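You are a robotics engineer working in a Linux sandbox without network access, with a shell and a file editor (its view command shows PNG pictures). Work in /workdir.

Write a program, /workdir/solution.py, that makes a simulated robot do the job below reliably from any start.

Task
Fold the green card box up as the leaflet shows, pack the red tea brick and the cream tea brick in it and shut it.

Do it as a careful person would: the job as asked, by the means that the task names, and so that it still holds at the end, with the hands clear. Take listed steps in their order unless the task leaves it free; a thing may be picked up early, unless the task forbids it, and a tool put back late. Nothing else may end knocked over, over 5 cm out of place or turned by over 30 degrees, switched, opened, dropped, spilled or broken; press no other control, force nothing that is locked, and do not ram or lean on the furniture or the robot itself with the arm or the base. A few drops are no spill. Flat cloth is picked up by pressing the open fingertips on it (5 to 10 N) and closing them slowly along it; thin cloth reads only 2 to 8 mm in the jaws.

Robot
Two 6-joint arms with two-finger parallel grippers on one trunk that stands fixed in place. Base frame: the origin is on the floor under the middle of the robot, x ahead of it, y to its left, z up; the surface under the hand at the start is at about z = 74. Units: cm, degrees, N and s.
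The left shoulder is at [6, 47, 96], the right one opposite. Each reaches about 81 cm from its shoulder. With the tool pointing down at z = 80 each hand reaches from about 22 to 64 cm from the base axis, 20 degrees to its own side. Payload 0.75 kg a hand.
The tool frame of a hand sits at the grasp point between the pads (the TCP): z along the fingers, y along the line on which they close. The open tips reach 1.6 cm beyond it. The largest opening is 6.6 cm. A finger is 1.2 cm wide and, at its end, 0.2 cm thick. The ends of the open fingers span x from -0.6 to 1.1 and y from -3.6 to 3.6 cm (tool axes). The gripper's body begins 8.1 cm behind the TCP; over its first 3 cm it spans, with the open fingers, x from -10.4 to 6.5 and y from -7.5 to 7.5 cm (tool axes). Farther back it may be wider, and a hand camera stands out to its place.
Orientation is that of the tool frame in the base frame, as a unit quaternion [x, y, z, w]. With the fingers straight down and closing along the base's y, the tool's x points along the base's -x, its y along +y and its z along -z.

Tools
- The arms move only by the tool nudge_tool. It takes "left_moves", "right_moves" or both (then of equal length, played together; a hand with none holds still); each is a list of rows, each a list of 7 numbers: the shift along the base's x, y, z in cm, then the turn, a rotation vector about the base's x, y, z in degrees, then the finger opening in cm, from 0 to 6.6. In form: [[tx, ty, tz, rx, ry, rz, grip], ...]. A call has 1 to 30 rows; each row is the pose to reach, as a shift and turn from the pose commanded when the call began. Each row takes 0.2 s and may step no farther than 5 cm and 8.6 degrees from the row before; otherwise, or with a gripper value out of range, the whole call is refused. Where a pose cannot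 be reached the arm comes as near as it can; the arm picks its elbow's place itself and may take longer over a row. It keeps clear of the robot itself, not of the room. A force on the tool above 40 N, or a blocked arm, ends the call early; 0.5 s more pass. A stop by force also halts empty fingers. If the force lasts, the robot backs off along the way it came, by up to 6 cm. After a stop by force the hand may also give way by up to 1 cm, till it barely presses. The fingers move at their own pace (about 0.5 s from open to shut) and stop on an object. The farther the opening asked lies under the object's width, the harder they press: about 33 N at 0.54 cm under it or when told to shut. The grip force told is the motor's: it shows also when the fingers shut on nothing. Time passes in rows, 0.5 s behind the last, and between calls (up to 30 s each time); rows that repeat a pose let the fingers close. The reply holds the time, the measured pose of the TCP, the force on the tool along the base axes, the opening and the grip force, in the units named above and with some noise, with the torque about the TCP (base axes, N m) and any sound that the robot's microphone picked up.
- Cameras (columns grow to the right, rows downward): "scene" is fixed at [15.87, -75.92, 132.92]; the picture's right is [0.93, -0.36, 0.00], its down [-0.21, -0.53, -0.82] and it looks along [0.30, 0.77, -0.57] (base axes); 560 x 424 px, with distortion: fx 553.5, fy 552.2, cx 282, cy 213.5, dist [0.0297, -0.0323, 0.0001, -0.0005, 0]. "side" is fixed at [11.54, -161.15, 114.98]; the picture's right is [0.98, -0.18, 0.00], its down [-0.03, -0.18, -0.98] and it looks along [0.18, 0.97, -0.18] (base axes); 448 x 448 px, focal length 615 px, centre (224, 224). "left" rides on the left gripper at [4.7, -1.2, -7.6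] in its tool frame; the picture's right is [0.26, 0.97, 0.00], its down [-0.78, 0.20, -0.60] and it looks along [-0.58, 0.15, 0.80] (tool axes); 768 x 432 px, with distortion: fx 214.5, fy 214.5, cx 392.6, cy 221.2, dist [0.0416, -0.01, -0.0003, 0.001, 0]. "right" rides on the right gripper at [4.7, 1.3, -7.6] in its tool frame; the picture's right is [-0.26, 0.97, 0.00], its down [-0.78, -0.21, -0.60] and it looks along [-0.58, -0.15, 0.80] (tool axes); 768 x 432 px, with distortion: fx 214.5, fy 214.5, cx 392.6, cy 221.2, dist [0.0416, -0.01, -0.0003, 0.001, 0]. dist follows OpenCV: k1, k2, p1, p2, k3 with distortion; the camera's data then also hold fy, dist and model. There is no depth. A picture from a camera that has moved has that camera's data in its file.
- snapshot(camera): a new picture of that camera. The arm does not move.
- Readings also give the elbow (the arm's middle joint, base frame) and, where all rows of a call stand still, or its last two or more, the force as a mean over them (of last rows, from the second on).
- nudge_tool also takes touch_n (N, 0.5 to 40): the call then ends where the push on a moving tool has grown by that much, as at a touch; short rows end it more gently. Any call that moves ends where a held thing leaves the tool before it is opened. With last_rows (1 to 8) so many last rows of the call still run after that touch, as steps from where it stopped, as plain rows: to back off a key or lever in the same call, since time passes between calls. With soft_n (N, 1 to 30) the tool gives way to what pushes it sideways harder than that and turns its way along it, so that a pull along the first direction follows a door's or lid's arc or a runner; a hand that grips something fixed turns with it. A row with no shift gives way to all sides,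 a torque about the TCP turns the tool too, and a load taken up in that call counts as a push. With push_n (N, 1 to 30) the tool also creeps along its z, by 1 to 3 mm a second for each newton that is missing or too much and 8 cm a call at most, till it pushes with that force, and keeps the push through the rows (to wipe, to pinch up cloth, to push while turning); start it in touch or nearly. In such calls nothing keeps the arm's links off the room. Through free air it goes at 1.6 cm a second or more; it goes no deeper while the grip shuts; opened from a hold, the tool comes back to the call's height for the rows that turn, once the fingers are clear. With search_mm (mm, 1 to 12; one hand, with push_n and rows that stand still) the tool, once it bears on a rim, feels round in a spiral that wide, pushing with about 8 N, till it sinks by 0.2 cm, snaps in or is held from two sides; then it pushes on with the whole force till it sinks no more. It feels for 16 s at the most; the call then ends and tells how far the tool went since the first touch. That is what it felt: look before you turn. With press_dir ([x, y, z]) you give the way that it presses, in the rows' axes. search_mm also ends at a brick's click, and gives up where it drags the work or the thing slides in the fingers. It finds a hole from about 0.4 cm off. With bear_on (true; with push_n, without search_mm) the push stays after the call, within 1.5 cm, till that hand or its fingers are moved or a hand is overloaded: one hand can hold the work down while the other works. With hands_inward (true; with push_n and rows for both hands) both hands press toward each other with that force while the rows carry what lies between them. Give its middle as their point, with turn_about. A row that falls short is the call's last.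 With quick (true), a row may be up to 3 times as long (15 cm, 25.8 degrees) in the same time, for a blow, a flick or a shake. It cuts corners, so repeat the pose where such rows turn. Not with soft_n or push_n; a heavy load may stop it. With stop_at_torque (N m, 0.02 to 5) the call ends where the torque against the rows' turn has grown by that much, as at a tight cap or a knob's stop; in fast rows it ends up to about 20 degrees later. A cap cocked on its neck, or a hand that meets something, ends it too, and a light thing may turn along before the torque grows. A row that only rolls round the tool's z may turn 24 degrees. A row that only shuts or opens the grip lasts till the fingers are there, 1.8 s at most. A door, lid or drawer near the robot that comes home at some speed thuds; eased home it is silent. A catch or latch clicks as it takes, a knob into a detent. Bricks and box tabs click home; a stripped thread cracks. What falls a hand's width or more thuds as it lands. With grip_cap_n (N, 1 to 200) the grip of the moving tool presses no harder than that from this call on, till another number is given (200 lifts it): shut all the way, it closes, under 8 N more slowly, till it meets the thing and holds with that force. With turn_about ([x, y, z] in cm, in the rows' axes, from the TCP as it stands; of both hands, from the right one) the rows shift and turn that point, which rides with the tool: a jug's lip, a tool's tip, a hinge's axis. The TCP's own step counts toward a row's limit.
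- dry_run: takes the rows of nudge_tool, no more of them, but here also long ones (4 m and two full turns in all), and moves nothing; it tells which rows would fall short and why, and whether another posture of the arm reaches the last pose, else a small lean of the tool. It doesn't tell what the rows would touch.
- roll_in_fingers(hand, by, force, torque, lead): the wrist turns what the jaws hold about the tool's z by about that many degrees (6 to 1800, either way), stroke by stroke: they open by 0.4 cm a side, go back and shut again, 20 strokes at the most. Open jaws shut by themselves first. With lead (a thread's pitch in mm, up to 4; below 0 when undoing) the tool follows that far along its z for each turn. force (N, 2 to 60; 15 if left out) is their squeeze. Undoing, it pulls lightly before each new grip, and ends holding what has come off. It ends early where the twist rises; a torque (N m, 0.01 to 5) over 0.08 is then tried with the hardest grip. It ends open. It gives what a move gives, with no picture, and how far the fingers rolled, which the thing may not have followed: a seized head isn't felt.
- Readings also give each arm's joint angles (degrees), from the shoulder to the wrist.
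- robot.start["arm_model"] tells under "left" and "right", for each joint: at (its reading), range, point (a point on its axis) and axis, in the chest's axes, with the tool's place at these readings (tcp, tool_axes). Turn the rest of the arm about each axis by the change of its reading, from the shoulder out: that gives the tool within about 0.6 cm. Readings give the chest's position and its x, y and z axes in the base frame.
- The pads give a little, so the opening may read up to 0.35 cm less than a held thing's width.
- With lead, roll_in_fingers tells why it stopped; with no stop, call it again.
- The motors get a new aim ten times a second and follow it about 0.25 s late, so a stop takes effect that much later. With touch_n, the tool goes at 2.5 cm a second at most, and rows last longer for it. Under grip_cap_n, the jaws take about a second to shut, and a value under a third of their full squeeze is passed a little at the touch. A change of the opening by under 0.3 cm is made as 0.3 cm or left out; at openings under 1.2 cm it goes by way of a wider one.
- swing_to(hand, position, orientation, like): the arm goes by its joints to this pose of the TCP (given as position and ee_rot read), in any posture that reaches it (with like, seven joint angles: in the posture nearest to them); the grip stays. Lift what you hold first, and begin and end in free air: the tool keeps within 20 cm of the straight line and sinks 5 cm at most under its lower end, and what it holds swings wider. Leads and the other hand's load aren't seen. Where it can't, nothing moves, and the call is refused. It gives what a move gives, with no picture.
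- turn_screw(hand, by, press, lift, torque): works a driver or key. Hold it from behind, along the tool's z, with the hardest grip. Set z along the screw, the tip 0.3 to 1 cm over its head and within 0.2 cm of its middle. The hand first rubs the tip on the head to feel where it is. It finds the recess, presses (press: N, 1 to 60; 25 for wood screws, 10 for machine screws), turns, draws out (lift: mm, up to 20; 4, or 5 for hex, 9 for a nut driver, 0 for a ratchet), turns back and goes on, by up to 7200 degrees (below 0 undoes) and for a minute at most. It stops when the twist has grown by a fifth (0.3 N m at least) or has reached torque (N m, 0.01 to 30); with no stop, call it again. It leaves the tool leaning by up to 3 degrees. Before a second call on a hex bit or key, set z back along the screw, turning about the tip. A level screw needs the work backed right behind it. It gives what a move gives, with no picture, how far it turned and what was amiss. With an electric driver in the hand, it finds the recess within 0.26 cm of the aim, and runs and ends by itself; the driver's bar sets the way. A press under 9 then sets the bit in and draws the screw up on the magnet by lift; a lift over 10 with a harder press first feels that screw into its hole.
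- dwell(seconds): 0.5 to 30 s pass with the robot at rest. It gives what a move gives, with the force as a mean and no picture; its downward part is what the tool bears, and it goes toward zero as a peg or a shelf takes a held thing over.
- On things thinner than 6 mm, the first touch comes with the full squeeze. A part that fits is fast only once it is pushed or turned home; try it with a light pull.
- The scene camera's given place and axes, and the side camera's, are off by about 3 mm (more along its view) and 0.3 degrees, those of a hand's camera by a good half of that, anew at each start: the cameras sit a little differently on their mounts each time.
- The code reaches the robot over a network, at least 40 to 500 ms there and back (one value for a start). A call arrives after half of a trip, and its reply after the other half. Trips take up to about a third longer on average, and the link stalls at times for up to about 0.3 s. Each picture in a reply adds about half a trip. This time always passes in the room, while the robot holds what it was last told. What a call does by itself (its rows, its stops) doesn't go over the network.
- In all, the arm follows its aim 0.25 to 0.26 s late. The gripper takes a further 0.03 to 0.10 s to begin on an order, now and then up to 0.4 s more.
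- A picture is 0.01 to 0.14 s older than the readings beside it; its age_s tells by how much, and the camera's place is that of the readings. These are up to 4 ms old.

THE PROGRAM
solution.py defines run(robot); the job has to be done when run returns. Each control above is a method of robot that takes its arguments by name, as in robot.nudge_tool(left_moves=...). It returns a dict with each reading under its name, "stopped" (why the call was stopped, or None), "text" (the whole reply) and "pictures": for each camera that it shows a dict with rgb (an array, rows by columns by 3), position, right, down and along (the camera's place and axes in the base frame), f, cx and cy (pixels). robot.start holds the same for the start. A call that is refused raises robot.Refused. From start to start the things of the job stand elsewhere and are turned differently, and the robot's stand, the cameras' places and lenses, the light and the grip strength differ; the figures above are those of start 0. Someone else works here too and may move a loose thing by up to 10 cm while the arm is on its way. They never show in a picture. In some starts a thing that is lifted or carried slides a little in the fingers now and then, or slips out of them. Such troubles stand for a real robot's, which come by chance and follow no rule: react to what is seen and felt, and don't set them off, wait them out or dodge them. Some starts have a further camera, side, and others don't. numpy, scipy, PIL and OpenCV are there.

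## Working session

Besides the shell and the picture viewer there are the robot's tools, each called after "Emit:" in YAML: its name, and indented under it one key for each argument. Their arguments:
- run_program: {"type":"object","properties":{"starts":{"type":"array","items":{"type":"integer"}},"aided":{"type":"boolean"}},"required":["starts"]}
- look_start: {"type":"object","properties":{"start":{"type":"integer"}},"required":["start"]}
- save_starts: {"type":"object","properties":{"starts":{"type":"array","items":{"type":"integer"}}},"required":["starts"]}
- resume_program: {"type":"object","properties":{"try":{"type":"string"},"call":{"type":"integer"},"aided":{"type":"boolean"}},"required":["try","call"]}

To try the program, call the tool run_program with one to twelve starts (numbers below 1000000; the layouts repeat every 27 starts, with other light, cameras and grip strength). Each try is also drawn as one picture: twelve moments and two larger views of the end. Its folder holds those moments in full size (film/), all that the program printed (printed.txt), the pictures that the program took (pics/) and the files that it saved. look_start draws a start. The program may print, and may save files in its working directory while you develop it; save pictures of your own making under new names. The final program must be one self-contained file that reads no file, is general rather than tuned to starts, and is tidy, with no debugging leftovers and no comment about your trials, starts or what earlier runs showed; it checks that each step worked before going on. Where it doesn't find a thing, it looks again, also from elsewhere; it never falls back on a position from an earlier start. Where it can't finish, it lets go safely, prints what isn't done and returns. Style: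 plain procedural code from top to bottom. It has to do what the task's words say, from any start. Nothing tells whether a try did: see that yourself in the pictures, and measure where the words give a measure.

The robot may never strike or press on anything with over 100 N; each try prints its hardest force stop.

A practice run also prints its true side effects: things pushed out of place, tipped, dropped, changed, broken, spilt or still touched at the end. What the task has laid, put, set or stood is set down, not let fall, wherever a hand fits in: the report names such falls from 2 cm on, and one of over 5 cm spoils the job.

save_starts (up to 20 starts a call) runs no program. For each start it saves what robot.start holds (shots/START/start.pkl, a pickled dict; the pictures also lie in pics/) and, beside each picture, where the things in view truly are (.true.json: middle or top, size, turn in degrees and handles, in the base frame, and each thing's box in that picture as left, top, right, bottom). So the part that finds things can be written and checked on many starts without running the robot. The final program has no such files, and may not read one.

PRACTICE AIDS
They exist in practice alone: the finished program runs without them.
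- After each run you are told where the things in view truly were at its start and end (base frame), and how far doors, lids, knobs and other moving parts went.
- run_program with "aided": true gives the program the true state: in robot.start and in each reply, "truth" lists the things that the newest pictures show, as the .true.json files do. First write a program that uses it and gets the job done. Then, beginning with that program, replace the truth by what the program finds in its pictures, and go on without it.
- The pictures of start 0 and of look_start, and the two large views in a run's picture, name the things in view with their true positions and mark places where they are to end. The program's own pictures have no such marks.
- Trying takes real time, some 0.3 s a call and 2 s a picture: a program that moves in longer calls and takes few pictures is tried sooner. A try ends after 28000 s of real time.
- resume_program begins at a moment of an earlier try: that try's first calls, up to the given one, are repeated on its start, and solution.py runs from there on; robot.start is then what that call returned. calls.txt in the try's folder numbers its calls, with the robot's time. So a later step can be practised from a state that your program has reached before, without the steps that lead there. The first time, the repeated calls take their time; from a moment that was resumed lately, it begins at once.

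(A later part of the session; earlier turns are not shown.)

```bash
cd /workdir && cat src/78_back.py && cat src/62_ears.py
```

```text
# ---------------------------------------------------------------- the back wall, the wings and the flap

WING_POSE = (41, 3, -85)


def best_flip(way_for):
    return max((room('left', way_for(flip)), flip) for flip in (1, -1))


def tipped(pose, angle):
    """A tool pose that goes along as the box tips forward on its front edge."""
    edge, R = at(7.05, 0, 0), turn(toward(0, angle, 0))
    return edge + R @ (pose[0] - edge), R @ pose[1], pose[2]


def under_lid(flip, back, away=0.0):
    """Tool pose with the shut fingers under the end of the lid."""
    end = on_panel('flap', (-27, 0), dict(back=back, lid=0, flap=0))[0]
    M, (cos, sin) = across(toward(1, 0, 0), np.interp(back, (55, 100), (55, 38)), (flip, 0)), ray(max(back, 55))
    return end + toward(cos, 0, -sin) * 3.6 - toward(sin, 0, cos) * 0.4 - toward(away, 0, 0) - M @ TIP, M, 0.0


def plan_back():
    """The room there is for raising the back wall, how the right hand holds the box, and the left hand's way round."""
    spare, flip = best_flip(lambda flip: [under_lid(flip, *step) for step in ((18, 5), (18, 0), (45, 4), (70, 0), (101, 0))])
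    if spare < 0:
        return spare, None, None
    hold = best_style('right', lambda style: [tipped(clamping(style, 3, 0, height), angle)
                                              for height, angle in ((7.5, 0), (1.2, 0), (1.2, 14))])
    return min(spare, hold[0] + 0.4), hold[1], flip


def raise_back():
    """The right hand tips the box till the left gets under the lid, and holds it while that pushes the back wall up."""
    arrange(lambda: plan_back()[0], WING_POSE, 3)
    _, style, flip = plan_back()
    rest = X[ANGLE['back']] + 0.8 * X[ANGLE['lid']]
    low, tip = max(rest - 4, 18), np.clip(0.6 * (24 - rest), 0, 14)
    park('left')
    approach('right', lambda: clamping(style, 3.2, 0, 7.5))
    settle('right', 0.3)
    go('right', *clamping(style, 3.2, 0, 1.2))
    go('right', grip=0)
    if opening('right') < 0.3:
        raise Jam('the front wall is not between the fingers')
    ARM['right']['spot'] = TIP
    approach('left', lambda: drawn_back(under_lid(flip, low, 5), 0, 6))
    go('right', *tipped(clamping(style, 0, 0, 1.2), tip), spin=3)
    note('left', f'tipped {tip}', 'lid')  # dev
    follow('left', [under_lid(flip, low, 5), under_lid(flip, low)])
    go('right', *clamping(style, 0, 3, 1.2), push=-EZ * 7, spin=3)
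    X[:2] += (tool('right')[0] - aimed('right')[0])[:2]
    note('left', 'lowered', 'lid')  # dev
    expect({'back': 45}, 15)
    follow('left', [under_lid(flip, back) for back in np.linspace(low, 101, 20)])
    note('left', 'back up', 'lid')  # dev
    NOW['robot'].dwell(seconds=10)
    follow('left', [under_lid(flip, back) for back in np.linspace(101, 45, 12)] + [under_lid(flip, 45, 5)])
    shift('left', EZ * 8)
    go('right', grip=3.2, push=(0, 0, 0))
    go('right', *clamping(style, 3.2, 0, 7.5))
    look('left')


def on_wing(name, flip, angle, grip, back=0.0):
    """Tool pose with the fingers on either face of a wing, from the end of the lid."""
    sign = SIGN[name[-1]]
    return pinching(name, (-20.4, 9.55 * sign), ray(-14 * sign), flip, grip, {name: angle}, back)


def round_wing(name, flip, angle, grip, back=0.0):
    """Tool pose with one finger on the outer face of a wing and the other on that of the lid; grip is their play."""
    sign = SIGN[name[-1]]
    (a, wing), (b, lid) = on_panel(name, (-19.8, 9.8 * sign), {name: angle}), on_panel('lid', (-19.8, 4.6 * sign))
    a, b = a - wing[:, 2] * CARD / 2, b - lid[:, 2] * CARD / 2
    inward = unit(wing[:, 1] - lid[:, 1]) * sign
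    M = axes(lid[:, 0] + 0.2 * inward, flip * (a - b))
    return (a + b) / 2 - 0.55 * inward - M @ (TIP + EZ * back), M, min(np.linalg.norm(a - b) + grip, 6.6)


def on_flap(name, flip, angle, grip, back=0.0):
    """Tool pose with the fingers on either face of the flap; where the hand can turn no farther, one pushes it on."""
    place, own = on_panel(name, (-25.7, 0), {name: angle})
    lean = 90 - X[ANGLE['back']] - X[ANGLE['lid']] - angle
    M, play = across(toward(1, 0, 0), max(lean, -28), (flip, 0)), max(-28 - lean, 0) / 20
    return place - own[:, 2] * min(play, CARD) / 2 - M @ (tip_of(-flip, play) + EZ * back), M, grip + play


def plan_edge(pose_for, name, goal):
    """The room there is for turning a wing or the flap on to a goal, the left hand's way round, and the right's hold."""
    def way_for(flip):
        angles = np.linspace(X[ANGLE[name]], goal, 4)
        return [pose_for(name, flip, angle, 0) for angle in angles] + [pose_for(name, flip, angles[0], 2.4, 9)]

    spare, flip = best_flip(way_for)
    hold = plan_pin('right', [(-1, 0), (2, 0)], way_for(flip)[3:4]) if spare > 0 else (spare, None)
    return min(spare, hold[0] + 0.5), flip, hold[1]


def work_edge(name):
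    """The right hand holds the box down while the left turns a wing or the flap in; a raised wing is squeezed on."""
    pose_for, goal = (on_flap, 114 + 6 * NOW['bends']) if name == 'flap' else (
        (on_wing, 135) if X[ANGLE[name]] < 66 else (round_wing, 163))
    arrange(lambda: plan_edge(pose_for, name, goal)[0], WING_POSE)
    _, flip, hold = plan_edge(pose_for, name, goal)
    park('left')
    pin('right', hold, 18)
    approach('left', lambda: pose_for(name, flip, X[ANGLE[name]], 2.4, 9))
    turn_panel('left', name, functools.partial(pose_for, name, flip), goal, 9)
    NOW['bends'] += pose_for is not on_wing
    unpin('right')
    look('left')


def fold_lid_edges():
    """Folds the wings and the flap in; the flap is to stay springy, since that is what holds the lid shut."""
    for name, enough in (('wing+', 95), ('wing-', 95), ('flap', 57)):
        NOW['bends'] = 0
        till(lambda: X[ANGLE[name]] >= enough - 3 * NOW['bends'], lambda: work_edge(name), 8, f'the {name} is not in')
# ---------------------------------------------------------------- holding the card down, folding the ears

PIN_SPOTS = {'right': [(13.5, 0), (14, -5.5), (14, 5.5), (9, -4), (2, -1)],
             'left': [(-2, 0), (-9, 0), (-14, 0), (-14, 5), (-20, 0)]}


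def pinning(hand, u, v, tilt, roll):
    """Tool pose with the shut fingertips on a spot of the card."""
    M = leaning(own_way(hand, at(u, v, 0)), tilt, roll)
    return at(u, v, CARD + 0.5 * np.sin(tilt * RAD) * abs(np.cos(roll * RAD))) - M @ TIP, M, 0.0


def plan_pin(hand, spots, other_way):
    """The room a hand has for pressing on one of some spots while the other works, and what gives its pose there."""
    best, card = (-np.inf, None), raised_card()
    for k, (u, v) in enumerate(spots):
        for tilt, roll in itertools.product(range(0, 43, 6), (0, 155, -155, 90, -90)):
            pose_for = functools.partial(pinning, hand, u, v, tilt, roll)
            pose = pose_for()
            most = min(1.5, margin(hand, [pose, drawn_back(pose, 6)]) / 2 - 1, on_table(at(u, v, 0)) - 1)
            most -= 0.1 * k + 0.005 * tilt
            if most > best[0]:
                spare = min(most, room(hand, [pose], other_way), 3 * gap_to_hand(pose, card) - 1)
                best = (spare, pose_for) if spare > best[0] else best
    return best


def drawn_back(pose, back, up=0.0):
    p, M, grip = pose
    return p - M[:, 2] * back + EZ * up, M, grip


def pin(hand, pose_for, force):
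    """Holds the card down with a hand's fingertips."""
    approach(hand, lambda: drawn_back(pose_for(), 3, 6))
    ARM[hand]['spot'] = TIP
    follow(hand, [drawn_back(pose_for(), 3, 2), drawn_back(pose_for(), 0, 0.5)], pace=2.0, rest=0)
    go(hand, *pose_for(), push=-EZ * force)


def unpin(hand):
    go(hand, push=(0, 0, 0), rest=0)
    go(hand, *drawn_back(aimed(hand), 4, 6), pace=2.0)


def pinching(name, spot, along, flip, grip, angles, back=0.0):
    """Tool pose with the fingers on either face of a panel; spot and along are given on the flat blank."""
    place, own = on_panel(name, spot, angles)
    M = axes(own @ [*along, 0], flip * own[:, 2])
    return place - M @ (TIP + EZ * back), M, grip


def on_ear(name, style, angle, grip, back=0.0):
    """Tool pose with the fingers on either face of an ear, from above."""
    (u, v), (flip, lean) = PANELS[name][1], style
    along = ray(lean)[::-1] * np.sign([u, -v])
    return pinching(name, (u + 3.0 * np.sign(u), 10.0 * np.sign(v)), along, flip, grip, {name: angle}, back)


def plan_ear(name):
    """Which hand folds an ear, how, and where the other one holds the card down; first comes the room it has."""
    plans = []
    for hand in HANDS:
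        for style in [(flip, lean) for lean in (0, 8, -8, 16, -16) for flip in (1, -1)]:
            way = [on_ear(name, style, angle, 0) for angle in range(0, 151, 30)] + [on_ear(name, style, 0, 0, 5)]
            plans.append((min(room(hand, way), 2) - 0.02 * abs(style[1]), hand, style, way))
    plans = sorted(plans, key=lambda plan: -plan[0])[:3]
    for k, (spare, hand, style, way) in enumerate(plans):
        pin_spare, pose_for = plan_pin(other(hand), PIN_SPOTS[other(hand)], way) if spare > 0 else (spare, None)
        plans[k] = min(spare, pin_spare), hand, style, pose_for
    return max(plans, key=lambda plan: plan[0])


def turn_panel(hand, name, pose_for, goal, clear):
    """Takes a panel between the fingers, turns it round its crease to a goal, holds it there and eases it back."""
    rest, back = X[ANGLE[name]], 0.62 * goal - 3
    go(hand, *pose_for(rest, 2.4, clear - 2.8))
    settle(hand, 0.2)
    go(hand, *pose_for(rest, 2.4))
    go(hand, *pose_for(rest, 0))
    caught=opening(hand)  # dev
    try:
        follow(hand, [pose_for(angle, 0) for angle in np.linspace(rest, goal, 20)[1:]], spin=8, rest=4)
        if name == 'flap':
            settle(hand, 0.15)
        note(hand, f'roll {name} got {caught}->{opening(hand)} want {goal} miss {turn(EZ*X[2]).T@(tool(hand)[0]-aimed(hand)[0])}', name)  # dev
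        NOW['robot'].dwell(seconds=10)
        follow(hand, [pose_for(angle, 0) for angle in np.linspace(goal, back, 9)[1:]], spin=8, rest=0)
        go(hand, *pose_for(back, 2.4))
        go(hand, *pose_for(back, 2.4, clear), pace=2.0)
    finally:
        expect({name: back - 10}, 28)


def has_sunk(side):
    """Whether a side stands too low while it can still be bent on, with both its ears straight."""
    return X[ANGLE[side]] < 72 and max(X[ANGLE[name]] for name in NAMES if PANELS[name][0] == side) < 15


def work_ear(name):
    """One hand holds the card down while the other folds an ear in."""
    if has_sunk(PANELS[name][0]):
        fold_strip(PANELS[name][0], 150, 78)
        NOW['bends'] = 0
    arrange(lambda: plan_ear(name)[0], (40, 13, -50))
    _, hand, style, pose_for = plan_ear(name)
    park(hand)
    pin(other(hand), pose_for, 16)
    approach(hand, lambda: on_ear(name, style, X[ANGLE[name]], 2.4, 5))
    if has_sunk(PANELS[name][0]):
        raise Jam('the side has sprung back')
    turn_panel(hand, name, functools.partial(on_ear, name, style), 147, 5)
    NOW['bends'] += 1
    unpin(other(hand))
    look(hand)


def fold_ears():
    for name in ('front ear+', 'back ear+', 'back ear-', 'front ear-'):
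        NOW['bends'] = 0
        till(lambda: X[ANGLE[name]] >= 83 - 2 * NOW['bends'], lambda: work_ear(name), 5, f'the {name} is not in')
```

```bash
cd /workdir && cat src/10_base.py src/20_arm.py src/30_box.py
```

```text
"""Folds the green card box as the leaflet shows, packs the two tea bricks and shuts it.

Lengths are in cm, angles in degrees, forces in N.  Places on the box are given as (u, v, h):
u toward its front wall, v along that wall, h above the table.
"""
import contextlib
import functools
import itertools
import re

import cv2
import numpy as np
from scipy.ndimage import maximum_filter1d
from scipy.spatial.transform import Rotation

TABLE = 74.0
HANDS = ('left', 'right')
EX, EY, EZ = np.eye(3)
RAD = np.pi / 180

# What is known, with its covariance: the box's x, y and heading, the angles of its 14 creases,
# each arm's joint offsets, and each camera's mounting error.
OFFSET = {'left': slice(17, 23), 'right': slice(23, 29)}
MOUNT = {name: slice(29 + 6 * k, 35 + 6 * k) for k, name in enumerate(('left', 'right', 'scene', 'side'))}
X = np.zeros(53)
COV = np.zeros((53, 53))
NOW = {}  # the robot, its last reply, and notes on the work in hand
ARM = {hand: {} for hand in HANDS}  # what each arm has been told
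BRICKS = {}  # colour: x, y and angle of a brick that lies on the table


class GiveUp(Exception):
    """A step that could not be done."""


class Jam(Exception):
    """A move that ended early."""


# ---------------------------------------------------------------- geometry

def unit(v):
    return np.asarray(v, float) / np.linalg.norm(v)


def turn(vector):
    return cv2.Rodrigues(np.asarray(vector, float) * RAD)[0]


def turn_of(M):
    return Rotation.from_matrix(M).as_rotvec() / RAD


def wrap(angle):
    return (angle + 180) % 360 - 180


def heading(angle):
    return np.array([np.cos(angle * RAD), np.sin(angle * RAD), 0.0])


def ray(angle):
    return heading(angle)[:2]


def axes(along, jaws):
    """Tool axes with the fingers along one direction, closing as near as can be along the other."""
    z = unit(along)
    y = unit(jaws - z * (jaws @ z))
    return np.column_stack([np.cross(y, z), y, z])


def leaning(azimuth, tilt, roll=0):
    """Fingers tilted from straight down toward an azimuth; at roll 0 the camera is on the low side."""
    return turn(EZ * azimuth) @ turn(-EY * tilt) @ np.diag([-1.0, 1, -1]) @ turn(EZ * roll)


# ---------------------------------------------------------------- the arms

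UPPER_ARM, FOREARM, HAND, ELBOW_SET = 30.59, 30.0, 20.0, 11.31
STIFFNESS = np.array([90, 310, 280, 75, 105, 23]) * RAD   # N m a degree
FRICTION = np.array([0.17, 0.75, 0.48, 0.08, 0.08, 0.25])  # degrees that a joint trails its command
JOINT_LOW = np.array([-170, -95, 20, -150, 12, -168])
JOINT_HIGH = np.array([170, 64, 160, 150, 120, 168])
WRIST_TO_TOOL = np.array([[0, 0, 1.0], [0, 1, 0], [-1, 0, 0]])


def joints(hand, p, M):
    """Joint angles for a tool pose; beyond reach they are those of the stretched arm."""
    w = p - HAND * M[:, 2] - ARM[hand]['shoulder']
    out, far = np.hypot(w[0], w[1]), min(np.linalg.norm(w), UPPER_ARM + FOREARM - 1e-3)
    waist = np.arctan2(w[1], w[0]) / RAD
    rise = np.arctan2(w[2], out) + np.arccos((UPPER_ARM ** 2 + far ** 2 - FOREARM ** 2) / (2 * UPPER_ARM * far))
    pitch = np.arctan2(w[2] - UPPER_ARM * np.sin(rise), out - UPPER_ARM * np.cos(rise)) / RAD
    shoulder = 90 - rise / RAD - ELBOW_SET
    N = (turn(EZ * waist) @ turn(-EY * pitch)).T @ M @ WRIST_TO_TOOL.T
    wrist = np.array([np.arctan2(N[1, 0], -N[2, 0]), np.arccos(np.clip(N[0, 0], -1, 1)), np.arctan2(N[0, 1], N[0, 2])])
    return np.r_[waist, shoulder, 90 - pitch - shoulder, wrist / RAD]


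def chain(hand, q):
    """Tool pose, and each joint's axis and a point on it."""
    shoulder = ARM[hand]['shoulder']
    A = turn(EZ * q[0])
    elbow = shoulder + UPPER_ARM * (A @ turn(EY * (q[1] + ELBOW_SET)))[:, 2]
    B = A @ turn(EY * (q[1] + q[2] - 90)) @ turn(EX * q[3])
    wrist = elbow + FOREARM * B[:, 0]
    M = B @ turn(EY * q[4]) @ turn(EX * q[5]) @ WRIST_TO_TOOL
    return (wrist + HAND * M[:, 2], M, np.array([EZ, A[:, 1], A[:, 1], B[:, 0], B[:, 1], M[:, 2]]),
            np.array([shoulder, shoulder, elbow, wrist, wrist, wrist]))


def margin(hand, way):
    """Degrees left to the nearest joint limit along a way through (place, axes, ...)."""
    q = np.unwrap([joints(hand, p, M) for p, M, *_ in way], period=360, axis=0)
    return min((q - JOINT_LOW).min(), (JOINT_HIGH - q).min())


def give(hand, q, force):
    """How far the joints yield when the pushing spot of the tool pushes with a force."""
    p, M, axis, point = chain(hand, q)
    return np.cross(axis, p + M @ ARM[hand]['spot'] - point) @ force / 100 / STIFFNESS


def sag(hand, q):
    """How far the joints yield under the arm's own weight."""
    _, M, _, point = chain(hand, q)
    out = (point[[2, 3]] - point[0]) @ heading(q[0])
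    hand_out = out[1] + 10 * M[:, 2] @ heading(q[0])
    return np.array([0, 0.018 * out[0] + 0.015 * hand_out, 0.018 * (hand_out - out[0]), 0, 0, 0])


def read_joints(hand):
    reply = NOW['reply']
    return joints(hand, np.array(reply[hand + '_position']), Rotation.from_quat(reply[hand + '_ee_rot']).as_matrix())


def tool(hand):
    """Where the tool truly is."""
    return chain(hand, read_joints(hand) + X[OFFSET[hand]])[:2]


def opening(hand):
    return NOW['reply'][hand + '_grip_width']


def forget_command(hand):
    """Takes up the pose where the arm stands as the one aimed at."""
    q = read_joints(hand)
    ARM[hand].update(aim=q, slack=np.zeros(6), trim=np.zeros(6), push=np.zeros(3),
                     command=chain(hand, q - sag(hand, q))[:2], unsure=np.diag([0.5] * 3 + [0.8] * 3) ** 2)


def recall_command(hand):
    """After a move through free air: corrects the copy kept of the commanded pose by where the arm came to."""
    arm = ARM[hand]
    (p, M), read = arm['command'], read_joints(hand)
    q = joints(hand, p, M)
    _, _, axis, point = chain(hand, q)
    change = np.linalg.inv(np.vstack([np.cross(axis, p - point).T * RAD, M.T @ axis.T]))
    noise = np.diag(0.25 + FRICTION * (1.3 - np.abs(arm['slack']))) ** 2
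    gain = arm['unsure'] @ change.T @ np.linalg.inv(change @ arm['unsure'] @ change.T + noise)
    step = gain @ wrap(read - q - sag(hand, read) + FRICTION * arm['slack'])
    arm['command'] = p + step[:3], M @ turn(step[3:])
    arm['unsure'] = arm['unsure'] - gain @ change @ arm['unsure'] + np.diag([0.02] * 3 + [0.04] * 3) ** 2


def command_for(hand, q, push):
    """The pose to command so that the arm, with its sag and friction, comes to q and pushes as asked."""
    arm = ARM[hand]
    load = give(hand, q, push)
    step = q - arm['aim'] + load - give(hand, q, arm['push'])
    arm['slack'] = np.clip(arm['slack'] + step / 0.06, -1, 1)
    arm['aim'], arm['push'] = q, push
    slack = np.where(arm['slack'] * load < -0.1, 0, arm['slack'])
    return chain(hand, q + load + arm['trim'] + FRICTION * slack - sag(hand, q))[:2]


def send(hand, poses, carrying=False, **options):
    """Plays a list of (place, axes, opening)."""
    arm = ARM[hand]
    while poses:
        p0, M0 = arm['command']
        rows = [[float(value) for value in (*(p - p0), *turn_of(M @ M0.T), np.clip(grip, 0, 6.6))]
                for p, M, grip in poses[:30]]
        reply = NOW['reply'] = NOW['robot'].nudge_tool(**{hand + '_moves': rows}, **options)
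        NOW['clicks'] += ''.join(re.findall('heard:.*', reply['text'])).count('click')
        p, M, arm['grip'] = poses[len(rows) - 1]
        arm['command'] = p, M
        lost = re.search(r'row (\d+).*left the tool', reply['stopped'] or '')
        if lost and not carrying:
            kept = {key: arm[key] for key in ('aim', 'slack', 'push')}
            forget_command(hand)
            arm.update(kept)
            poses = poses[min(int(lost[1]), len(poses) - 1):]
            poses = between((*arm['command'], poses[0][2]), poses[0], 4.8, 8.4) + poses[1:]
        elif reply['stopped'] or 'out of reach' in reply['text']:
            forget_command(hand)
            raise Jam(reply['stopped'] or 'out of reach')
        else:
            poses = poses[30:]


def between(a, b, pace, spin):
    """Evenly spaced (place, axes, opening) from just after a up to b."""
    rotation = turn_of(b[1] @ a[1].T)
    count = int(np.ceil(max(np.linalg.norm(b[0] - a[0]) / pace, np.linalg.norm(rotation) / spin, 1)))
    return [(a[0] + (b[0] - a[0]) * f, turn(rotation * f) @ a[1], a[2] + (b[2] - a[2]) * f)
            for f in np.arange(1, count + 1) / count]


def aimed(hand):
    """The true pose and the opening that were last aimed at."""
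    return (*chain(hand, ARM[hand]['aim'] + X[OFFSET[hand]])[:2], ARM[hand]['grip'])


def run_joints(hand, path, push=None, rest=1, **options):
    """Runs along a list of (true joint angles, opening) while the push goes over to the new one."""
    arm = ARM[hand]
    old, new = arm['push'], arm['push'] if push is None else np.asarray(push, float)
    poses = [(*arm['command'], arm['grip'])]
    for k, (q, grip) in enumerate(path):
        force = old + (new - old) * (k + 1) / len(path)
        poses += between(poses[-1], (*command_for(hand, q - X[OFFSET[hand]], force), grip), 4.8, 8.4)
    send(hand, poses[1:] + poses[-1:] * rest, **options)


def follow(hand, way, pace=1.5, spin=5.0, **options):
    """Runs in straight lines through true (place, axes, opening); None keeps the one before."""
    poses = [aimed(hand)]
    for stop in way:
        stop = [old if new is None else new for old, new in zip(poses[-1], stop)]
        lowest = min((stop[0] + stop[1] @ tip_of(side, max(stop[2], 0)))[2] for side in (1, -1))
        stop[0] = stop[0] + EZ * max(TABLE - 0.12 - lowest, 0)
        poses += between(poses[-1], stop, pace, spin)
    run_joints(hand, [(joints(hand, p, M), grip) for p, M, grip in poses[1:]], **options)


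def go(hand, p=None, M=None, grip=None, **options):
    follow(hand, [(p, M, grip)], **options)


def shift(hand, by, **options):
    go(hand, aimed(hand)[0] + by, **options)


def settle(hand, within=0.12):
    """Corrects the command till the tool stands where it was aimed; each joint comes in again from the same side."""
    arm = ARM[hand]
    for _ in range(3):
        goal, (p, M) = aimed(hand), tool(hand)
        error = wrap(arm['aim'] - read_joints(hand))
        if np.linalg.norm(goal[0] - p) < within and np.linalg.norm(turn_of(goal[1] @ M.T)) < 8 * within:
            return
        if np.abs(error).max() > 3:
            forget_command(hand)
            go(hand, *goal)
            continue
        arm['trim'] = np.clip(arm['trim'] + error, -2.5, 2.5)
        q, back = joints(hand, *goal[:2]), np.where(arm['slack'] < 0, 0.3, -0.3)
        run_joints(hand, [(q + back * f, goal[2]) for f in (1, 1, 0.5, 0)])


def begin(robot):
    """Starts afresh from the first readings."""
    start = robot.start
    NOW.update(robot=robot, reply=start, clicks=0, tucks=0, locked=set(), edge=(0, -np.inf), leaflet=(EX * 999, 0))
    BRICKS.clear()
    for hand in HANDS:
        ARM[hand].update(shoulder=np.array(start['chest position']) + start['arm_model'][hand]['point'][1], grip=6.6,
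                         spot=np.zeros(3))
        forget_command(hand)
    X[:] = 0
    COV[:] = np.diag(np.r_[np.full(17, 0.1), [0.7, 0.6, 0.7, 1.5, 1.0, 1.8] * 2,
                           ([0.17] * 3 + [0.18] * 3) * 2, ([0.4] * 3 + [0.3] * 3) * 2] ** 2)


# ---------------------------------------------------------------- the box

CARD = 0.27


def both_sides(half):
    return half + [(u, -v) for u, v in reversed(half)]


# name: panel it hangs on, a point of its crease, the crease's axis, its outline on the flat blank
PANELS = {
    'base': (None, None, None, both_sides([(-6.9, 7.68), (6.92, 7.68)])),
    'front': ('base', (6.92, 0), (0, -1), both_sides([(6.92, 7.7), (11.02, 7.7)])),
    'top': ('front', (11.02, 0), (0, -1), both_sides([(11.02, 7.7), (11.3, 7.7), (11.3, 7.35), (11.7, 7.35)])),
    'inner': ('top', (11.7, 0), (0, -1),
              both_sides([(11.7, 7.35), (15.75, 7.1), (15.75, 5.9), (16.05, 5.8), (16.05, 2.6), (15.75, 2.5)])),
    'back': ('base', (-6.9, 0), (0, 1), both_sides([(-11.01, 7.65), (-6.9, 7.65)])),
    'lid': ('back', (-11.01, 0), (0, 1), both_sides([(-23.8, 7.25), (-11.01, 7.25)])),
    'flap': ('lid', (-23.8, 0), (0, 1), both_sides([(-27.0, 5.55), (-23.8, 6.7)]))}
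SIGN = {'+': 1, '-': -1}
for tag, sign in SIGN.items():
    for name, parent, crease, axis, outline in (
            ('side', 'base', (0, 7.65), (sign, 0), [(-6.57, 7.65), (-6.57, 11.8), (6.57, 11.8), (6.57, 7.65)]),
            ('front ear', 'side' + tag, (6.57, 7.65), (0, -1),
             [(6.57, 8.0), (6.57, 11.6), (10.2, 11.6), (12.05, 10.55), (12.05, 8.0)]),
            ('back ear', 'side' + tag, (-6.57, 7.65), (0, 1),
             [(-11.32, 7.95), (-11.32, 10.55), (-9.3, 11.6), (-6.57, 11.6), (-6.57, 7.95)]),
            ('wing', 'lid', (-11.01, 7.2), (sign, 0),
             [(-23.0, 7.2), (-21.75, 10.55), (-15.1, 10.55), (-13.8, 9.9), (-12.7, 9.1), (-11.9, 8.27), (-11.45, 7.2)])):
        PANELS[name + tag] = (parent, (crease[0], sign * crease[1]), axis, [(u, sign * v) for u, v in outline][::sign])
NAMES = list(PANELS)
ANGLE = {name: 2 + k for k, name in enumerate(NAMES) if k}
SLOTS = [[(6.27, sign * 2.4), (6.67, sign * 2.4), (6.67, sign * 6.0), (6.27, sign * 6.0)][::sign] for sign in (1, -1)]


def panel_frames(state):
    """For each panel the turn and shift that take (u, v, 0) of the flat blank to its place."""
    turns, shifts = [turn(EZ * state[2])], [np.array([state[0], state[1], TABLE + CARD / 2])]
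    for name in NAMES[1:]:
        parent, crease, axis, _ = PANELS[name]
        k, crease = NAMES.index(parent), np.array([*crease, 0.0])
        fold = turn(np.array([*axis, 0.0]) * state[ANGLE[name]])
        shifts.append(shifts[k] + turns[k] @ (crease - fold @ crease))
        turns.append(turns[k] @ fold)
    return np.array(turns), np.array(shifts)


def state_with(angles):
    """What is known, with some creases at other angles."""
    state = X.copy()
    for crease in angles:
        state[ANGLE[crease]] = angles[crease]
    return state


def on_panel(name, spot, angles=()):
    """A spot of the flat blank where it would be with some creases at other angles, and its panel's axes."""
    turns, shifts = panel_frames(state_with(angles))
    k = NAMES.index(name)
    return turns[k] @ [*spot, 0] + shifts[k], turns[k]


def at(u, v, h):
    """A place given from the middle of the box's base."""
    return np.array([X[0], X[1], TABLE]) + toward(u, v, h)


def toward(u, v, h):
    return turn(EZ * X[2]) @ np.array([u, v, h], float)


def inside(outline, points):
    """Which of some points lie within an outline."""
    a = np.array(outline)
    b = np.roll(a, -1, 0)
    x, y = points[:, :1], points[:, 1:2]
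    rise = np.where(b[:, 1] == a[:, 1], 1e-9, b[:, 1] - a[:, 1])
    crossed = ((a[:, 1] > y) != (b[:, 1] > y)) & (x < a[:, 0] + (y - a[:, 1]) * (b[:, 0] - a[:, 0]) / rise)
    return crossed.sum(1) % 2 == 1


def hangs_on(name, root):
    return name is not None and (name == root or hangs_on(PANELS[name][0], root))


def borders(name):
    """The straight pieces of a panel's outline: their starts, their runs, and which of them are creases."""
    outlines = [np.array(outline) for outline in [PANELS[name][3]] + (SLOTS if name == 'base' else [])]
    starts = np.vstack(outlines)
    runs = np.vstack([np.roll(outline, -1, 0) - outline for outline in outlines])
    beyond = starts + runs / 2 + 0.08 * runs[:, ::-1] * [-1, 1] / np.linalg.norm(runs, axis=1, keepdims=True)
    joined = [PANELS[part][3] for part in NAMES if PANELS[part][0] == name or PANELS[name][0] == part]
    return starts, runs, np.any([inside(outline, beyond) for outline in joined], axis=0)


def edge_points():
    """Points along all outlines, on both faces of the card: their panel, their place on it, the outline's direction."""
    rows = []
    for k, (starts, runs, _) in enumerate(BORDERS):
        for start, piece in zip(starts, runs):
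            count = int(np.linalg.norm(piece) / 0.45)
            rows += [[k, *(start + piece * (n + 0.5) / count), face * CARD / 2, *unit(piece), 0]
                     for n in range(count) for face in (1, -1)]
    rows = np.array(rows)
    return rows[:, 0].astype(int), rows[:, 1:4], rows[:, 4:]


def outline_points(state):
    turns, shifts = panel_frames(state)
    return np.einsum('nij,nj->ni', turns[EDGE_PANEL], EDGE_POINT) + shifts[EDGE_PANEL]


def cast(frames, eye, rays):
    """How far rays from an eye go till they meet the card, and whether they meet green there: cut edges are brown."""
    far, green = np.full(len(rays), np.inf), np.zeros(len(rays), bool)
    for own, place, (starts, runs, creases) in zip(*frames, BORDERS):
        origin, d = (eye - place) @ own, rays @ own + 1e-9
        w = starts - origin[:2]
        det = d[:, :1] * runs[:, 1] - d[:, 1:2] * runs[:, 0]
        t, f = (w[:, 0] * runs[:, 1] - w[:, 1] * runs[:, 0]) / det, (w[:, 0] * d[:, 1:2] - w[:, 1] * d[:, :1]) / det
        crosses = (f >= 0) & (f < 1) & (t > 0)
        face = (np.sign(origin[2]) * CARD / 2 - origin[2]) / d[:, 2:]
        on_face = (face > 0) & ((crosses & (t > face)).sum(1, keepdims=True) % 2 == 1)
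        hits = np.hstack([np.where(crosses & (np.abs(origin[2] + t * d[:, 2:]) <= CARD / 2), t, np.inf),
                          np.where(on_face, face, np.inf)])
        nearer = hits.min(1) < far
        far[nearer], green[nearer] = hits.min(1)[nearer], np.r_[creases, True][hits[nearer].argmin(1)]
    return far, green


BORDERS = [borders(name) for name in NAMES]
EDGE_PANEL, EDGE_POINT, EDGE_RUN = edge_points()
MOVED_BY = np.array([[hangs_on(name, root) for root in NAMES[1:]] for name in NAMES])
```

```bash
cd /workdir && cat src/45_room.py src/50_moves.py src/60_fold.py
```

```text
# ---------------------------------------------------------------- keeping clear

PLATE = np.array([17.0, 83.0])  # how far ahead and how high the robot's own stand reaches
BODY = np.array([[(-1.5, -4.0, -8.1), (3.0, 4.0, -4.5)], [(-3.0, -7.5, -11.0), (3.0, 7.5, -8.1)],
                 [(-3.0, -4.0, -23.0), (3.0, 4.0, -11.0)], [(-10.4, -2.5, -14.5), (-3.0, 2.5, -8.6)],
                 [(3.0, -2.8, -12.0), (6.5, 2.8, -7.4)]])
BODY_POINTS = np.array([point for low, high in BODY for point in block(*np.linspace(low, high, 3).T)])
SHUT_FINGERS = np.array([[(-0.5, -1.0, -1.0), (1.4, 1.0, 0.5)], [(-1.0, -1.8, -3.0), (2.1, 1.8, -1.0)],
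                         [(-1.4, -2.5, -8.1), (3.0, 2.5, -3.0)]])
TIP = np.array([0.35, 0.0, 1.74])  # the fingers' ends in tool axes, when shut
BRICK = np.array([9.0, 4.4, 1.7])


def other(hand):
    return HANDS[1 - HANDS.index(hand)]


def tip_of(side, grip):
    """The end of one finger's inner face, in tool axes."""
    return TIP + EY * side * grip / 2


def tips(way):
    return np.array([p + M @ tip_of(side, grip) for p, M, grip in way for side in (1, -1)])


def gap_to_hand(pose, points, fingers=True):
    """How far the nearest of some points is from a gripper's body, or from that and its fingers."""
    boxes = np.vstack([BODY, SHUT_FINGERS + np.outer((-1, 1), EY) * pose[2] / 2]) if fingers else BODY
    local = ((points - pose[0]) @ pose[1])[:, None]
    return np.linalg.norm(local - np.clip(local, boxes[:, 0], boxes[:, 1]), axis=2).min(initial=99)


def gap_to_brick(brick, points):
    """How far the nearest of some points is from a brick on the table."""
    local = np.abs((points - [*brick[:2], TABLE]) @ turn(EZ * brick[2]))
    return np.linalg.norm(np.maximum(local - BRICK * [0.5, 0.5, 1], 0), axis=1).min()


def gap_to_things(points, but=None):
    """How far the nearest of some points is from the leaflet and the bricks."""
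    return min([gap_to_leaflet(points).min()] + [gap_to_brick(BRICKS[colour], points) for colour in BRICKS if colour != but])


def raised_card(angles=()):
    """Points along the edges of the card that stand up from the table, with some creases at other angles."""
    points = outline_points(state_with(angles))[::3]
    return points[points[:, 2] > TABLE + 1]


def forearm(hand, pose):
    return np.linspace(*chain(hand, joints(hand, *pose[:2]))[3][2:4], 7)


def gap_between(hand, pose, other_pose):
    """How far apart the two arms are."""
    poses = {hand: pose, other(hand): other_pose}
    bodies = [np.vstack([poses[name][0] + BODY_POINTS @ poses[name][1].T, tips([poses[name]])]) for name in HANDS]
    links = [forearm(name, poses[name]) for name in HANDS]
    return min(np.linalg.norm(links[0][:, None] - links[1], axis=2).min() - 7,
               *(min(gap_to_hand(poses[name], bodies[1 - k], False), gap_to_hand(poses[name], links[1 - k], False) - 3.5)
                 for k, name in enumerate(HANDS)))


def gaps_to_fixtures(way):
    """What a way has to spare toward the robot's stand, the table and the leaflet."""
    points = np.vstack([p + BODY_POINTS @ M.T for p, M, _ in way])
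    return [np.linalg.norm(np.maximum(points[:, ::2] - PLATE, 0), axis=1).min() - 2.2, points[:, 2].min() - TABLE - 0.8,
            gap_to_leaflet(np.vstack([points, tips(way)])).min() - 1.5]


def room(hand, way, other_way=()):
    """What a way of (place, axes, opening) has to spare, in cm or in pairs of degrees; below 0 it will not do."""
    spare = [margin(hand, way) / 2, *gaps_to_fixtures(way)]
    if min(spare) > 0:
        spare += [gap_between(hand, pose, other_pose) - 2.5 for pose in way for other_pose in other_way]
    return min(spare)


def gaps(hand, pose, card):
    """What a pose in free air has to spare toward each kind of thing."""
    return np.array([*gaps_to_fixtures([pose]), gap_between(hand, pose, aimed(other(hand))) - 2.5,
                     gap_to_hand(pose, card) - 1.5, tips([pose])[:, 2].min() - TABLE - 3])
# ---------------------------------------------------------------- getting about and looking

EYE, SIGHT = np.array([4.7, 0.0, -7.6]), np.array([-0.34, 0.0, 0.94])  # a hand's camera and its clearest view
DETOURS = ((0, 0), (4, 0), (9, 2), (15, 5), (6, 12), (14, 22))  # up, and back toward the shoulder


def own_way(hand, p):
    """The azimuth from a hand's shoulder to a place."""
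    d = p - ARM[hand]['shoulder']
    return np.arctan2(d[1], d[0]) / RAD


def travel(hand, p, M, grip):
    """Goes through free air by the joints, with a detour where the straight way is tighter than its ends."""
    card, start, goal, best = raised_card(), aimed(hand), (p, M, grip), (-np.inf, None)
    enough = np.minimum(np.minimum(gaps(hand, start, card), gaps(hand, goal, card)), 1.5) - 0.3
    for detours in sorted(itertools.product(DETOURS, DETOURS), key=np.sum):
        stops = [joints(hand, p + EZ * up - heading(own_way(hand, p)) * back, M)
                 for (p, M, _), (up, back) in zip((start, start, goal, goal), ((0, 0), *detours, (0, 0)))]
        stops[0], stops[1:3] = ARM[hand]['aim'] + X[OFFSET[hand]], np.clip(stops[1:3], JOINT_LOW, JOINT_HIGH)
        path = [q for a, b in zip(stops, stops[1:])
                for q in np.linspace(a, b, 1 + int(np.ceil((np.abs(b - a) / [3, 3, 4, 7, 7, 8]).max())))[1:]] or stops[-1:]
        grips = np.linspace(start[2], grip, len(path) + 1)[1:]
        spare = np.inf
        for q, width in zip(path, grips):
            spare = min(spare, (gaps(hand, (*chain(hand, q)[:2], width), card) - enough).min())
            if spare < best[0]:
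                break
        else:
            best = spare, list(zip(path, grips))
        if best[0] >= 0:
            break
    if best[0] < 0: print(f'tight travel {hand} {best[0]:.1f}')  # dev
    ARM[hand]['trim'] = np.zeros(6)
    run_joints(hand, best[1], push=(0, 0, 0))
    recall_command(hand)


def park(hand):
    """Takes a hand up and to its own side, out of the way."""
    p = np.array([30, 32 if hand == 'left' else -32, TABLE + 27])
    pose = p, leaning(own_way(hand, p), 0), 6.6
    if not is_at(hand, pose):
        travel(hand, *pose)


def let_go(hand):
    """Stops pushing, opens the fingers a little and draws them back into free air."""
    p, M, grip = aimed(hand)
    if gaps(hand, (p, M, grip), raised_card())[4:].min() < 0:
        go(hand, grip=min(opening(hand) + 1.2, 6.6), push=(0, 0, 0), grip_cap_n=200)
        shift(hand, EZ * 2 - M[:, 2] * 5)


def viewpoints(hand, target, distance=22):
    """Poses from which a hand's camera sees a place, each from another side."""
    card = raised_card()
    for skew, roll, usual in ((0, 0, 0), (-25, 80, 20), (25, -80, 20), (0, 150, 20), (0, -150, 20)):
        for tilt, far in sorted(itertools.product(range(-20, 46, 5), (0, 4, 9)),
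                                key=lambda way: abs(way[0] - usual) + 3 * way[1]):
            M = leaning(own_way(hand, target) + skew, tilt, roll)
            pose = target - M @ (EYE + SIGHT * (distance + far)), M, 6.6
            if margin(hand, [pose]) > 3 and gaps(hand, pose, card).min() > 1:
                yield pose
                break


def expect(angles, spread=25):
    """Notes at about which angles some creases should now be."""
    for name in angles:
        k = ANGLE[name]
        X[k], COV[k], COV[:, k] = angles[name], 0, 0
        COV[k, k] = spread ** 2


def unknown():
    return [name for name in ANGLE if COV[ANGLE[name], ANGLE[name]] > 6 ** 2]


def springy():
    """The creases that are bent and free to move."""
    return {name for name in ANGLE if X[ANGLE[name]] > 3} - NOW['locked']


def look(hand, here=True):
    """Finds the box and the creases in doubt with a hand's camera: from where it is, then from other sides."""
    doubt(slice(0, 3), (0.4, 0.4, 1.2))
    doubt(OFFSET[hand], 0.1)
    doubt([ANGLE[name] for name in springy()], 1.5)
    middles = [on_panel(name, np.mean(PANELS[name][3], 0))[0] for name in unknown()]
    doubted, seen = set(), False
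    for pose in itertools.chain([None] * here, viewpoints(hand, np.mean(middles or [at(0, 0, 0)], 0))):
        if pose:
            travel(hand, *pose)
        found = update(take(hand), *((14, 45) if pose else (4, 9)))
        report(hand, found)  # dev
        if found:
            unmet = {name for name in springy() - doubted for part in NOW['unmet'] if hangs_on(part, name)}
            expect({name: X[ANGLE[name]] for name in unmet}, 15)
            doubted, seen = doubted | unmet, True
            if not unknown():
                return
    if not seen:
        expect({name: X[ANGLE[name]] for name in springy()}, 10)
        find_box(overview())
        report(hand, True)  # dev


def is_at(hand, pose):
    p, M, _ = aimed(hand)
    return np.linalg.norm(p - pose[0]) < 1.5 and np.linalg.norm(turn_of(M @ pose[1].T)) < 5


def approach(hand, pose_for):
    """Goes to a pose that is given by the box's place, and checks that place from there."""
    if not is_at(hand, pose_for()):
        travel(hand, *pose_for())
        before = X[:3].copy()
        look(hand)
        if apart(X[:3], before) > 3:
            raise Jam('the box has been moved')
    if not is_at(hand, pose_for()):
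        travel(hand, *pose_for())


def till(done, step, tries, what):
    """Repeats a step till it has worked; after a move that ended early, and half way, the hands let go and look anew."""
    for attempt in range(tries):
        if done():
            return
        try:
            if attempt == tries // 2 + 1:
                look_anew()
            if not done():
                step()
        except Jam as jam:
            print('JAM', NOW['robot'].n, what)  # dev
            print(f'Looking again: {jam}.')
            look_anew()
    if not done():
        raise GiveUp(what)


def look_anew():
    back_off()
    look('left', False)
    find_bricks()


def back_off():
    """Both hands let go and get clear."""
    for move in (let_go, park):
        for hand in HANDS:
            with contextlib.suppress(Jam):
                move(hand)


def overview():
    """Pictures of the whole table, from both hands and from the fixed camera."""
    views = []
    park('right')
    for hand, side in zip(HANDS, (-1, 1)):
        for azimuth in (62 * side, 40 * side):
            travel(hand, ARM[hand]['shoulder'] + heading(azimuth) * 36 + EZ * 6, leaning(azimuth, 10), 6.6)
            views.append(take(hand))
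        park(hand)
    return [take('scene')] + views


def survey():
    """Finds the card, the table's edge, the leaflet and the bricks, and learns how far off the arms' readings are."""
    views = overview()
    for view in views[1:]:
        sight_fingertips(view)
    X[:3] = USUAL
    find_box(views)
    for view in views:
        doubt(slice(0, 3), 0.3)
        update(view)
    for hand in HANDS[::-1]:
        map_table(views)
        find_leaflet(views)
        for pose in itertools.islice(viewpoints(hand, at(-4, 0, 0)), 3):
            travel(hand, *pose)
            update(take(hand), 14, 45)
            report(hand, True)  # dev
        park(hand)
    for colour in ('red', 'cream'):
        seek_brick(colour, views)
# ---------------------------------------------------------------- folding panels that lie on the table

# panel: the middle of its crease, the way out to its edge, its width
STRIPS = {'flap': ((-23.8, 0), (-1, 0), 3.2)}
for tag, sign in SIGN.items():
    STRIPS['side' + tag] = ((0, sign * 7.65), (0, sign), 4.15)
    STRIPS['wing' + tag] = ((-18.4, sign * 7.2), (0, sign), 3.35)
MOST_LEAN = 42


def slope(name):
    """The angle between a panel and the table."""
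    return X[ANGLE[name]]


def across(out, lean, style):
    """Tool axes with the jaws across a crease. The fingers lean inward, and tilt along the crease as the style says."""
    (cos, sin), (flip, tilt) = ray(lean), style
    opens = out * cos + EZ * sin
    return turn(opens * tilt) @ axes(out * sin - EZ * cos, flip * opens)


def corner(style):
    """How much lower than the middle of a tilted fingertip its corner lies."""
    return 0.5 * abs(np.sin(style[1] * RAD))


def straddle(name, style, inset, lean, grip, lift=0.0):
    """Tool pose with one fingertip on the card inside a crease and the other, leaning up from it, outside."""
    (u, v), out, _ = STRIPS[name]
    out = toward(*out, 0)
    M = across(out, lean, style)
    height = CARD + lift + 0.2 * max(np.sin(lean * RAD), 0)
    tip = at(u, v, height) - out * inset - across(out, lean, (1, 0))[:, 2] * corner(style)
    return tip - M @ tip_of(-style[0], grip), M, grip


def astride(name, style, angle, radius, grip):
    """Tool pose with the fingers on either face of a panel, their tips at a radius from its crease."""
    (u, v), out, _ = STRIPS[name]
    out, (cos, sin) = toward(*out, 0), ray(angle)
    M = across(out, angle - 90, style)
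    return at(u, v, CARD / 2) + (out * cos + EZ * sin) * (radius + corner(style)) - M @ TIP, M, grip


def best_style(hand, way_for):
    """The way round of the jaws and the least tilt that leave a way room enough: that room, and the style."""
    best = None
    for tilt in (0, 10, -10, 18, -18, 25, -25, 32, -32):
        for flip in (1, -1):
            spare = min(room(hand, way_for((flip, tilt))), 1.5) - 0.02 * abs(tilt)
            best = (spare, (flip, tilt)) if best is None or spare > best[0] else best
        if best[0] > 1.3 - 0.02 * abs(tilt):
            break
    return best


def fingertip(hand, side):
    p, M = tool(hand)
    return p + M @ tip_of(side, opening(hand))


def feel_flat_edge(hand, name, style, inset, grip):
    """Rolls on the outer fingertip, which stands on the table, till the inner one lands. Gives that lean."""
    lean, lowest = -(CARD / grip) / RAD - 3, np.inf
    for _ in range(9):
        ARM[hand]['spot'] = tip_of(0, grip)
        go(hand, *straddle(name, style, inset, lean, grip, -CARD - grip * np.sin(lean * RAD)), push=-EZ * 6)
        height = fingertip(hand, style[0])[2]
        if height > lowest + 0.025:
            break
        lean, lowest = lean + 1, min(lowest, height)
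    return lean - max(height - lowest, 0) / grip / RAD


def prise(hand, name, style):
    """Grips from the card inside the crease to the panel's edge, and turns the hand up about the inner fingertip.

    The edge of a flat panel is held by friction alone, so once it is off the table the hand presses and grips harder.
    """
    (u, v), out, width = STRIPS[name]
    out, rest, flip = toward(*out, 0), max(slope(name), 0), style[0]
    flat = rest < 4
    inset = min(5.8 - width * np.cos(rest * RAD), 1.2 + rest / 16, 2.4)
    lean, span = -5.5 if flat else -1, inset + width * np.cos(rest * RAD)

    def turned(first, last, count):
        return [(*straddle(name, style, inset, angle, np.interp(angle, (lean, MOST_LEAN), (span - 0.2, width)))[:2], None)
                for angle in np.linspace(first, last, count + 1)[1:]]

    go(hand, *straddle(name, style, inset, lean, span + 0.7, width * np.sin(rest * RAD) + 0.9), pace=2.0)
    settle(hand)
    lean = feel_flat_edge(hand, name, style, inset, span + 0.7) - 0.8 if flat else lean - 0.45
    press = -EZ * (24 if flat else 18)
    ARM[hand]['spot'] = tip_of(-flip * (0.6 if flat else 1), span)
    go(hand, *straddle(name, style, inset, lean, span + 0.7), push=-EZ * 4, rest=0)
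    go(hand, push=press, rest=0)
    go(hand, *straddle(name, style, inset, lean, span - 0.2)[:2], width - 1.4, push=press - out * 3, grip_cap_n=12, rest=3)
    ARM[hand]['spot'] = tip_of(-flip, span)
    caught=(opening(hand), round(float(fingertip(hand,flip)[2]-fingertip(hand,-flip)[2]),2))  # dev
    if flat:
        follow(hand, turned(lean, lean + 4, 2), rest=0)
        go(hand, push=press - EZ * np.clip(26 - NOW['reply'][hand + '_ft_force'][2], 0, 11) - out * 4)
        follow(hand, turned(lean + 4, 17, 7), rest=0, grip_cap_n=(15, 19, 17)[NOW['tries'] % 3])
    follow(hand, turned(17, MOST_LEAN, 5) if flat else turned(lean, MOST_LEAN, 9), spin=6, push=-EZ * 18 - out * 3)
    note(hand, f'prise {name} rest {rest:.0f} a {inset:.1f} lean {lean:.1f} span {span:.2f} got {caught}->{opening(hand)} f {NOW["reply"][hand+"_finger_force"]}', name)  # dev
    inset = (at(u, v, 0) - fingertip(hand, -flip)) @ out
    way = [straddle(name, style, inset, *step) for step in np.linspace((MOST_LEAN, opening(hand)), (30, 6.2), 5)]
    go(hand, *way[0], push=-EZ * 8, grip_cap_n=200, rest=0)
    follow(hand, way[1:], push=-EZ * 4, rest=0)
    follow(hand, [straddle(name, style, inset, 30, 6.2, 0.5)], push=(0, 0, 0), rest=0)
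    follow(hand, [straddle(name, style, inset, 30, 6.2, 5), over(name, style)], pace=2.0, spin=7)


def over(name, style):
    """Tool pose in free air over a crease."""
    return straddle(name, style, 3.0, 0, 6.6, 6)


def bending(name, style, inset, angle):
    """Tool pose with one fingertip planted inside a crease and the other on the panel's outer face."""
    radius, (cos, sin) = 0.62 * min(STRIPS[name][2], inset), ray(angle)
    span, height = inset + radius * cos + sin * CARD / 2, radius * sin - (1 + cos) * CARD / 2
    return straddle(name, style, inset, np.arctan2(height, span) / RAD, min(np.hypot(span, height), 6.6))


def bend(hand, name, style, goal):
    """Turns a raised panel on about its crease, well past upright, since it springs back."""
    rest, width = slope(name), STRIPS[name][2]
    inset = min(width + 0.6, 5.9 - width * np.cos(rest * RAD))
    go(hand, *straddle(name, style, inset, 5, 6.6, 4), pace=2.0)
    settle(hand, 0.2)
    ARM[hand]['spot'] = tip_of(-style[0], 4)
    go(hand, *straddle(name, style, inset, 5, 6.6), push=-EZ * 3, rest=0)
    go(hand, push=-EZ * 14, rest=0)
    follow(hand, [bending(name, style, inset, angle) for angle in np.linspace(rest, goal, 14)],
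           pace=0.4, push=-EZ * 18, rest=3)
    note(hand, f'bend {name} rest {rest:.0f} g {opening(hand)} f {NOW["reply"][hand+"_finger_force"]} tips {local(fingertip(hand,-style[0]))} {local(fingertip(hand,style[0]))} want {goal}', name)  # dev
    NOW['robot'].dwell(seconds=10)
    follow(hand, [bending(name, style, inset, angle) for angle in np.linspace(goal, 0.6 * goal - 5, 6)[1:]]
           + [straddle(name, style, inset, 12, 6.6)], push=-EZ * 5, rest=0)
    go(hand, *straddle(name, style, inset, 12, 6.6, 0.5), push=(0, 0, 0), rest=0)
    follow(hand, [straddle(name, style, inset, 12, 6.6, 4.5), over(name, style)], pace=2.0, spin=7)


def strip_way(name, style):
    """The main poses that folding a panel up goes through."""
    return [straddle(name, style, inset, lean, 5) for inset, lean in ((1.2, -5), (1.2, 20), (2.7, MOST_LEAN), (4.2, 30))]


def plan_strip(name):
    """The room there is for folding a panel up, and the style and the hand that have most."""
    (u, v), out, width = STRIPS[name]
    landing = at(u, v, 0) + np.outer((-4.5, width + 1.2), toward(*out, 0))
    ground = min(on_table(landing).min(), gap_to_things(landing[1:]) - 1)
    if ground < 0:
        return ground, None, None
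    plans = [(*best_style(hand, lambda style: strip_way(name, style)), hand) for hand in HANDS]
    spare, style, hand = max(plans, key=lambda plan: plan[0])
    return min(spare - 0.015 * abs(style[1]), ground + 0.5), style, hand


def work_strip(name, goal):
    """Lifts a panel, or bends it on to a goal once it stands high enough for that."""
    arrange(lambda: plan_strip(name)[0], (40, 13, -50))
    _, style, hand = plan_strip(name)
    park(other(hand))
    approach(hand, lambda: over(name, style))
    NOW['tries'] += 1
    low = slope(name) < (46 if NOW['tries'] < 8 else 37)
    try:
        if low:
            prise(hand, name, style)
        else:
            NOW['bends'] += 1
            bend(hand, name, style, goal)
    finally:
        expect({name: slope(name) + 22 if low else 0.55 * goal})
        doubt(slice(0, 3), 0.9)
    look(hand)
    for _ in range(0 if slope(name) < 46 else 3):
        before = X[:3].copy(), slope(name)
        expect({name: slope(name)}, 20)
        look(hand, False)
        if apart(X[:3], before[0]) < 0.8 and abs(slope(name) - before[1]) < 5:
            break


def fold_strip(name, goal, enough):
    """Bends a panel up to a goal, so that it springs back to about enough; each further bend gains less."""
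    NOW.update(tries=0, bends=0)
    till(lambda: slope(name) >= enough + 3 - 3 * NOW['bends'], lambda: work_strip(name, goal), 14, f'the {name} is not up')


def fold_sides():
    for name in sorted(('side+', 'side-'), key=lambda name: -plan_strip(name)[0]):
        fold_strip(name, 150, 78)
```

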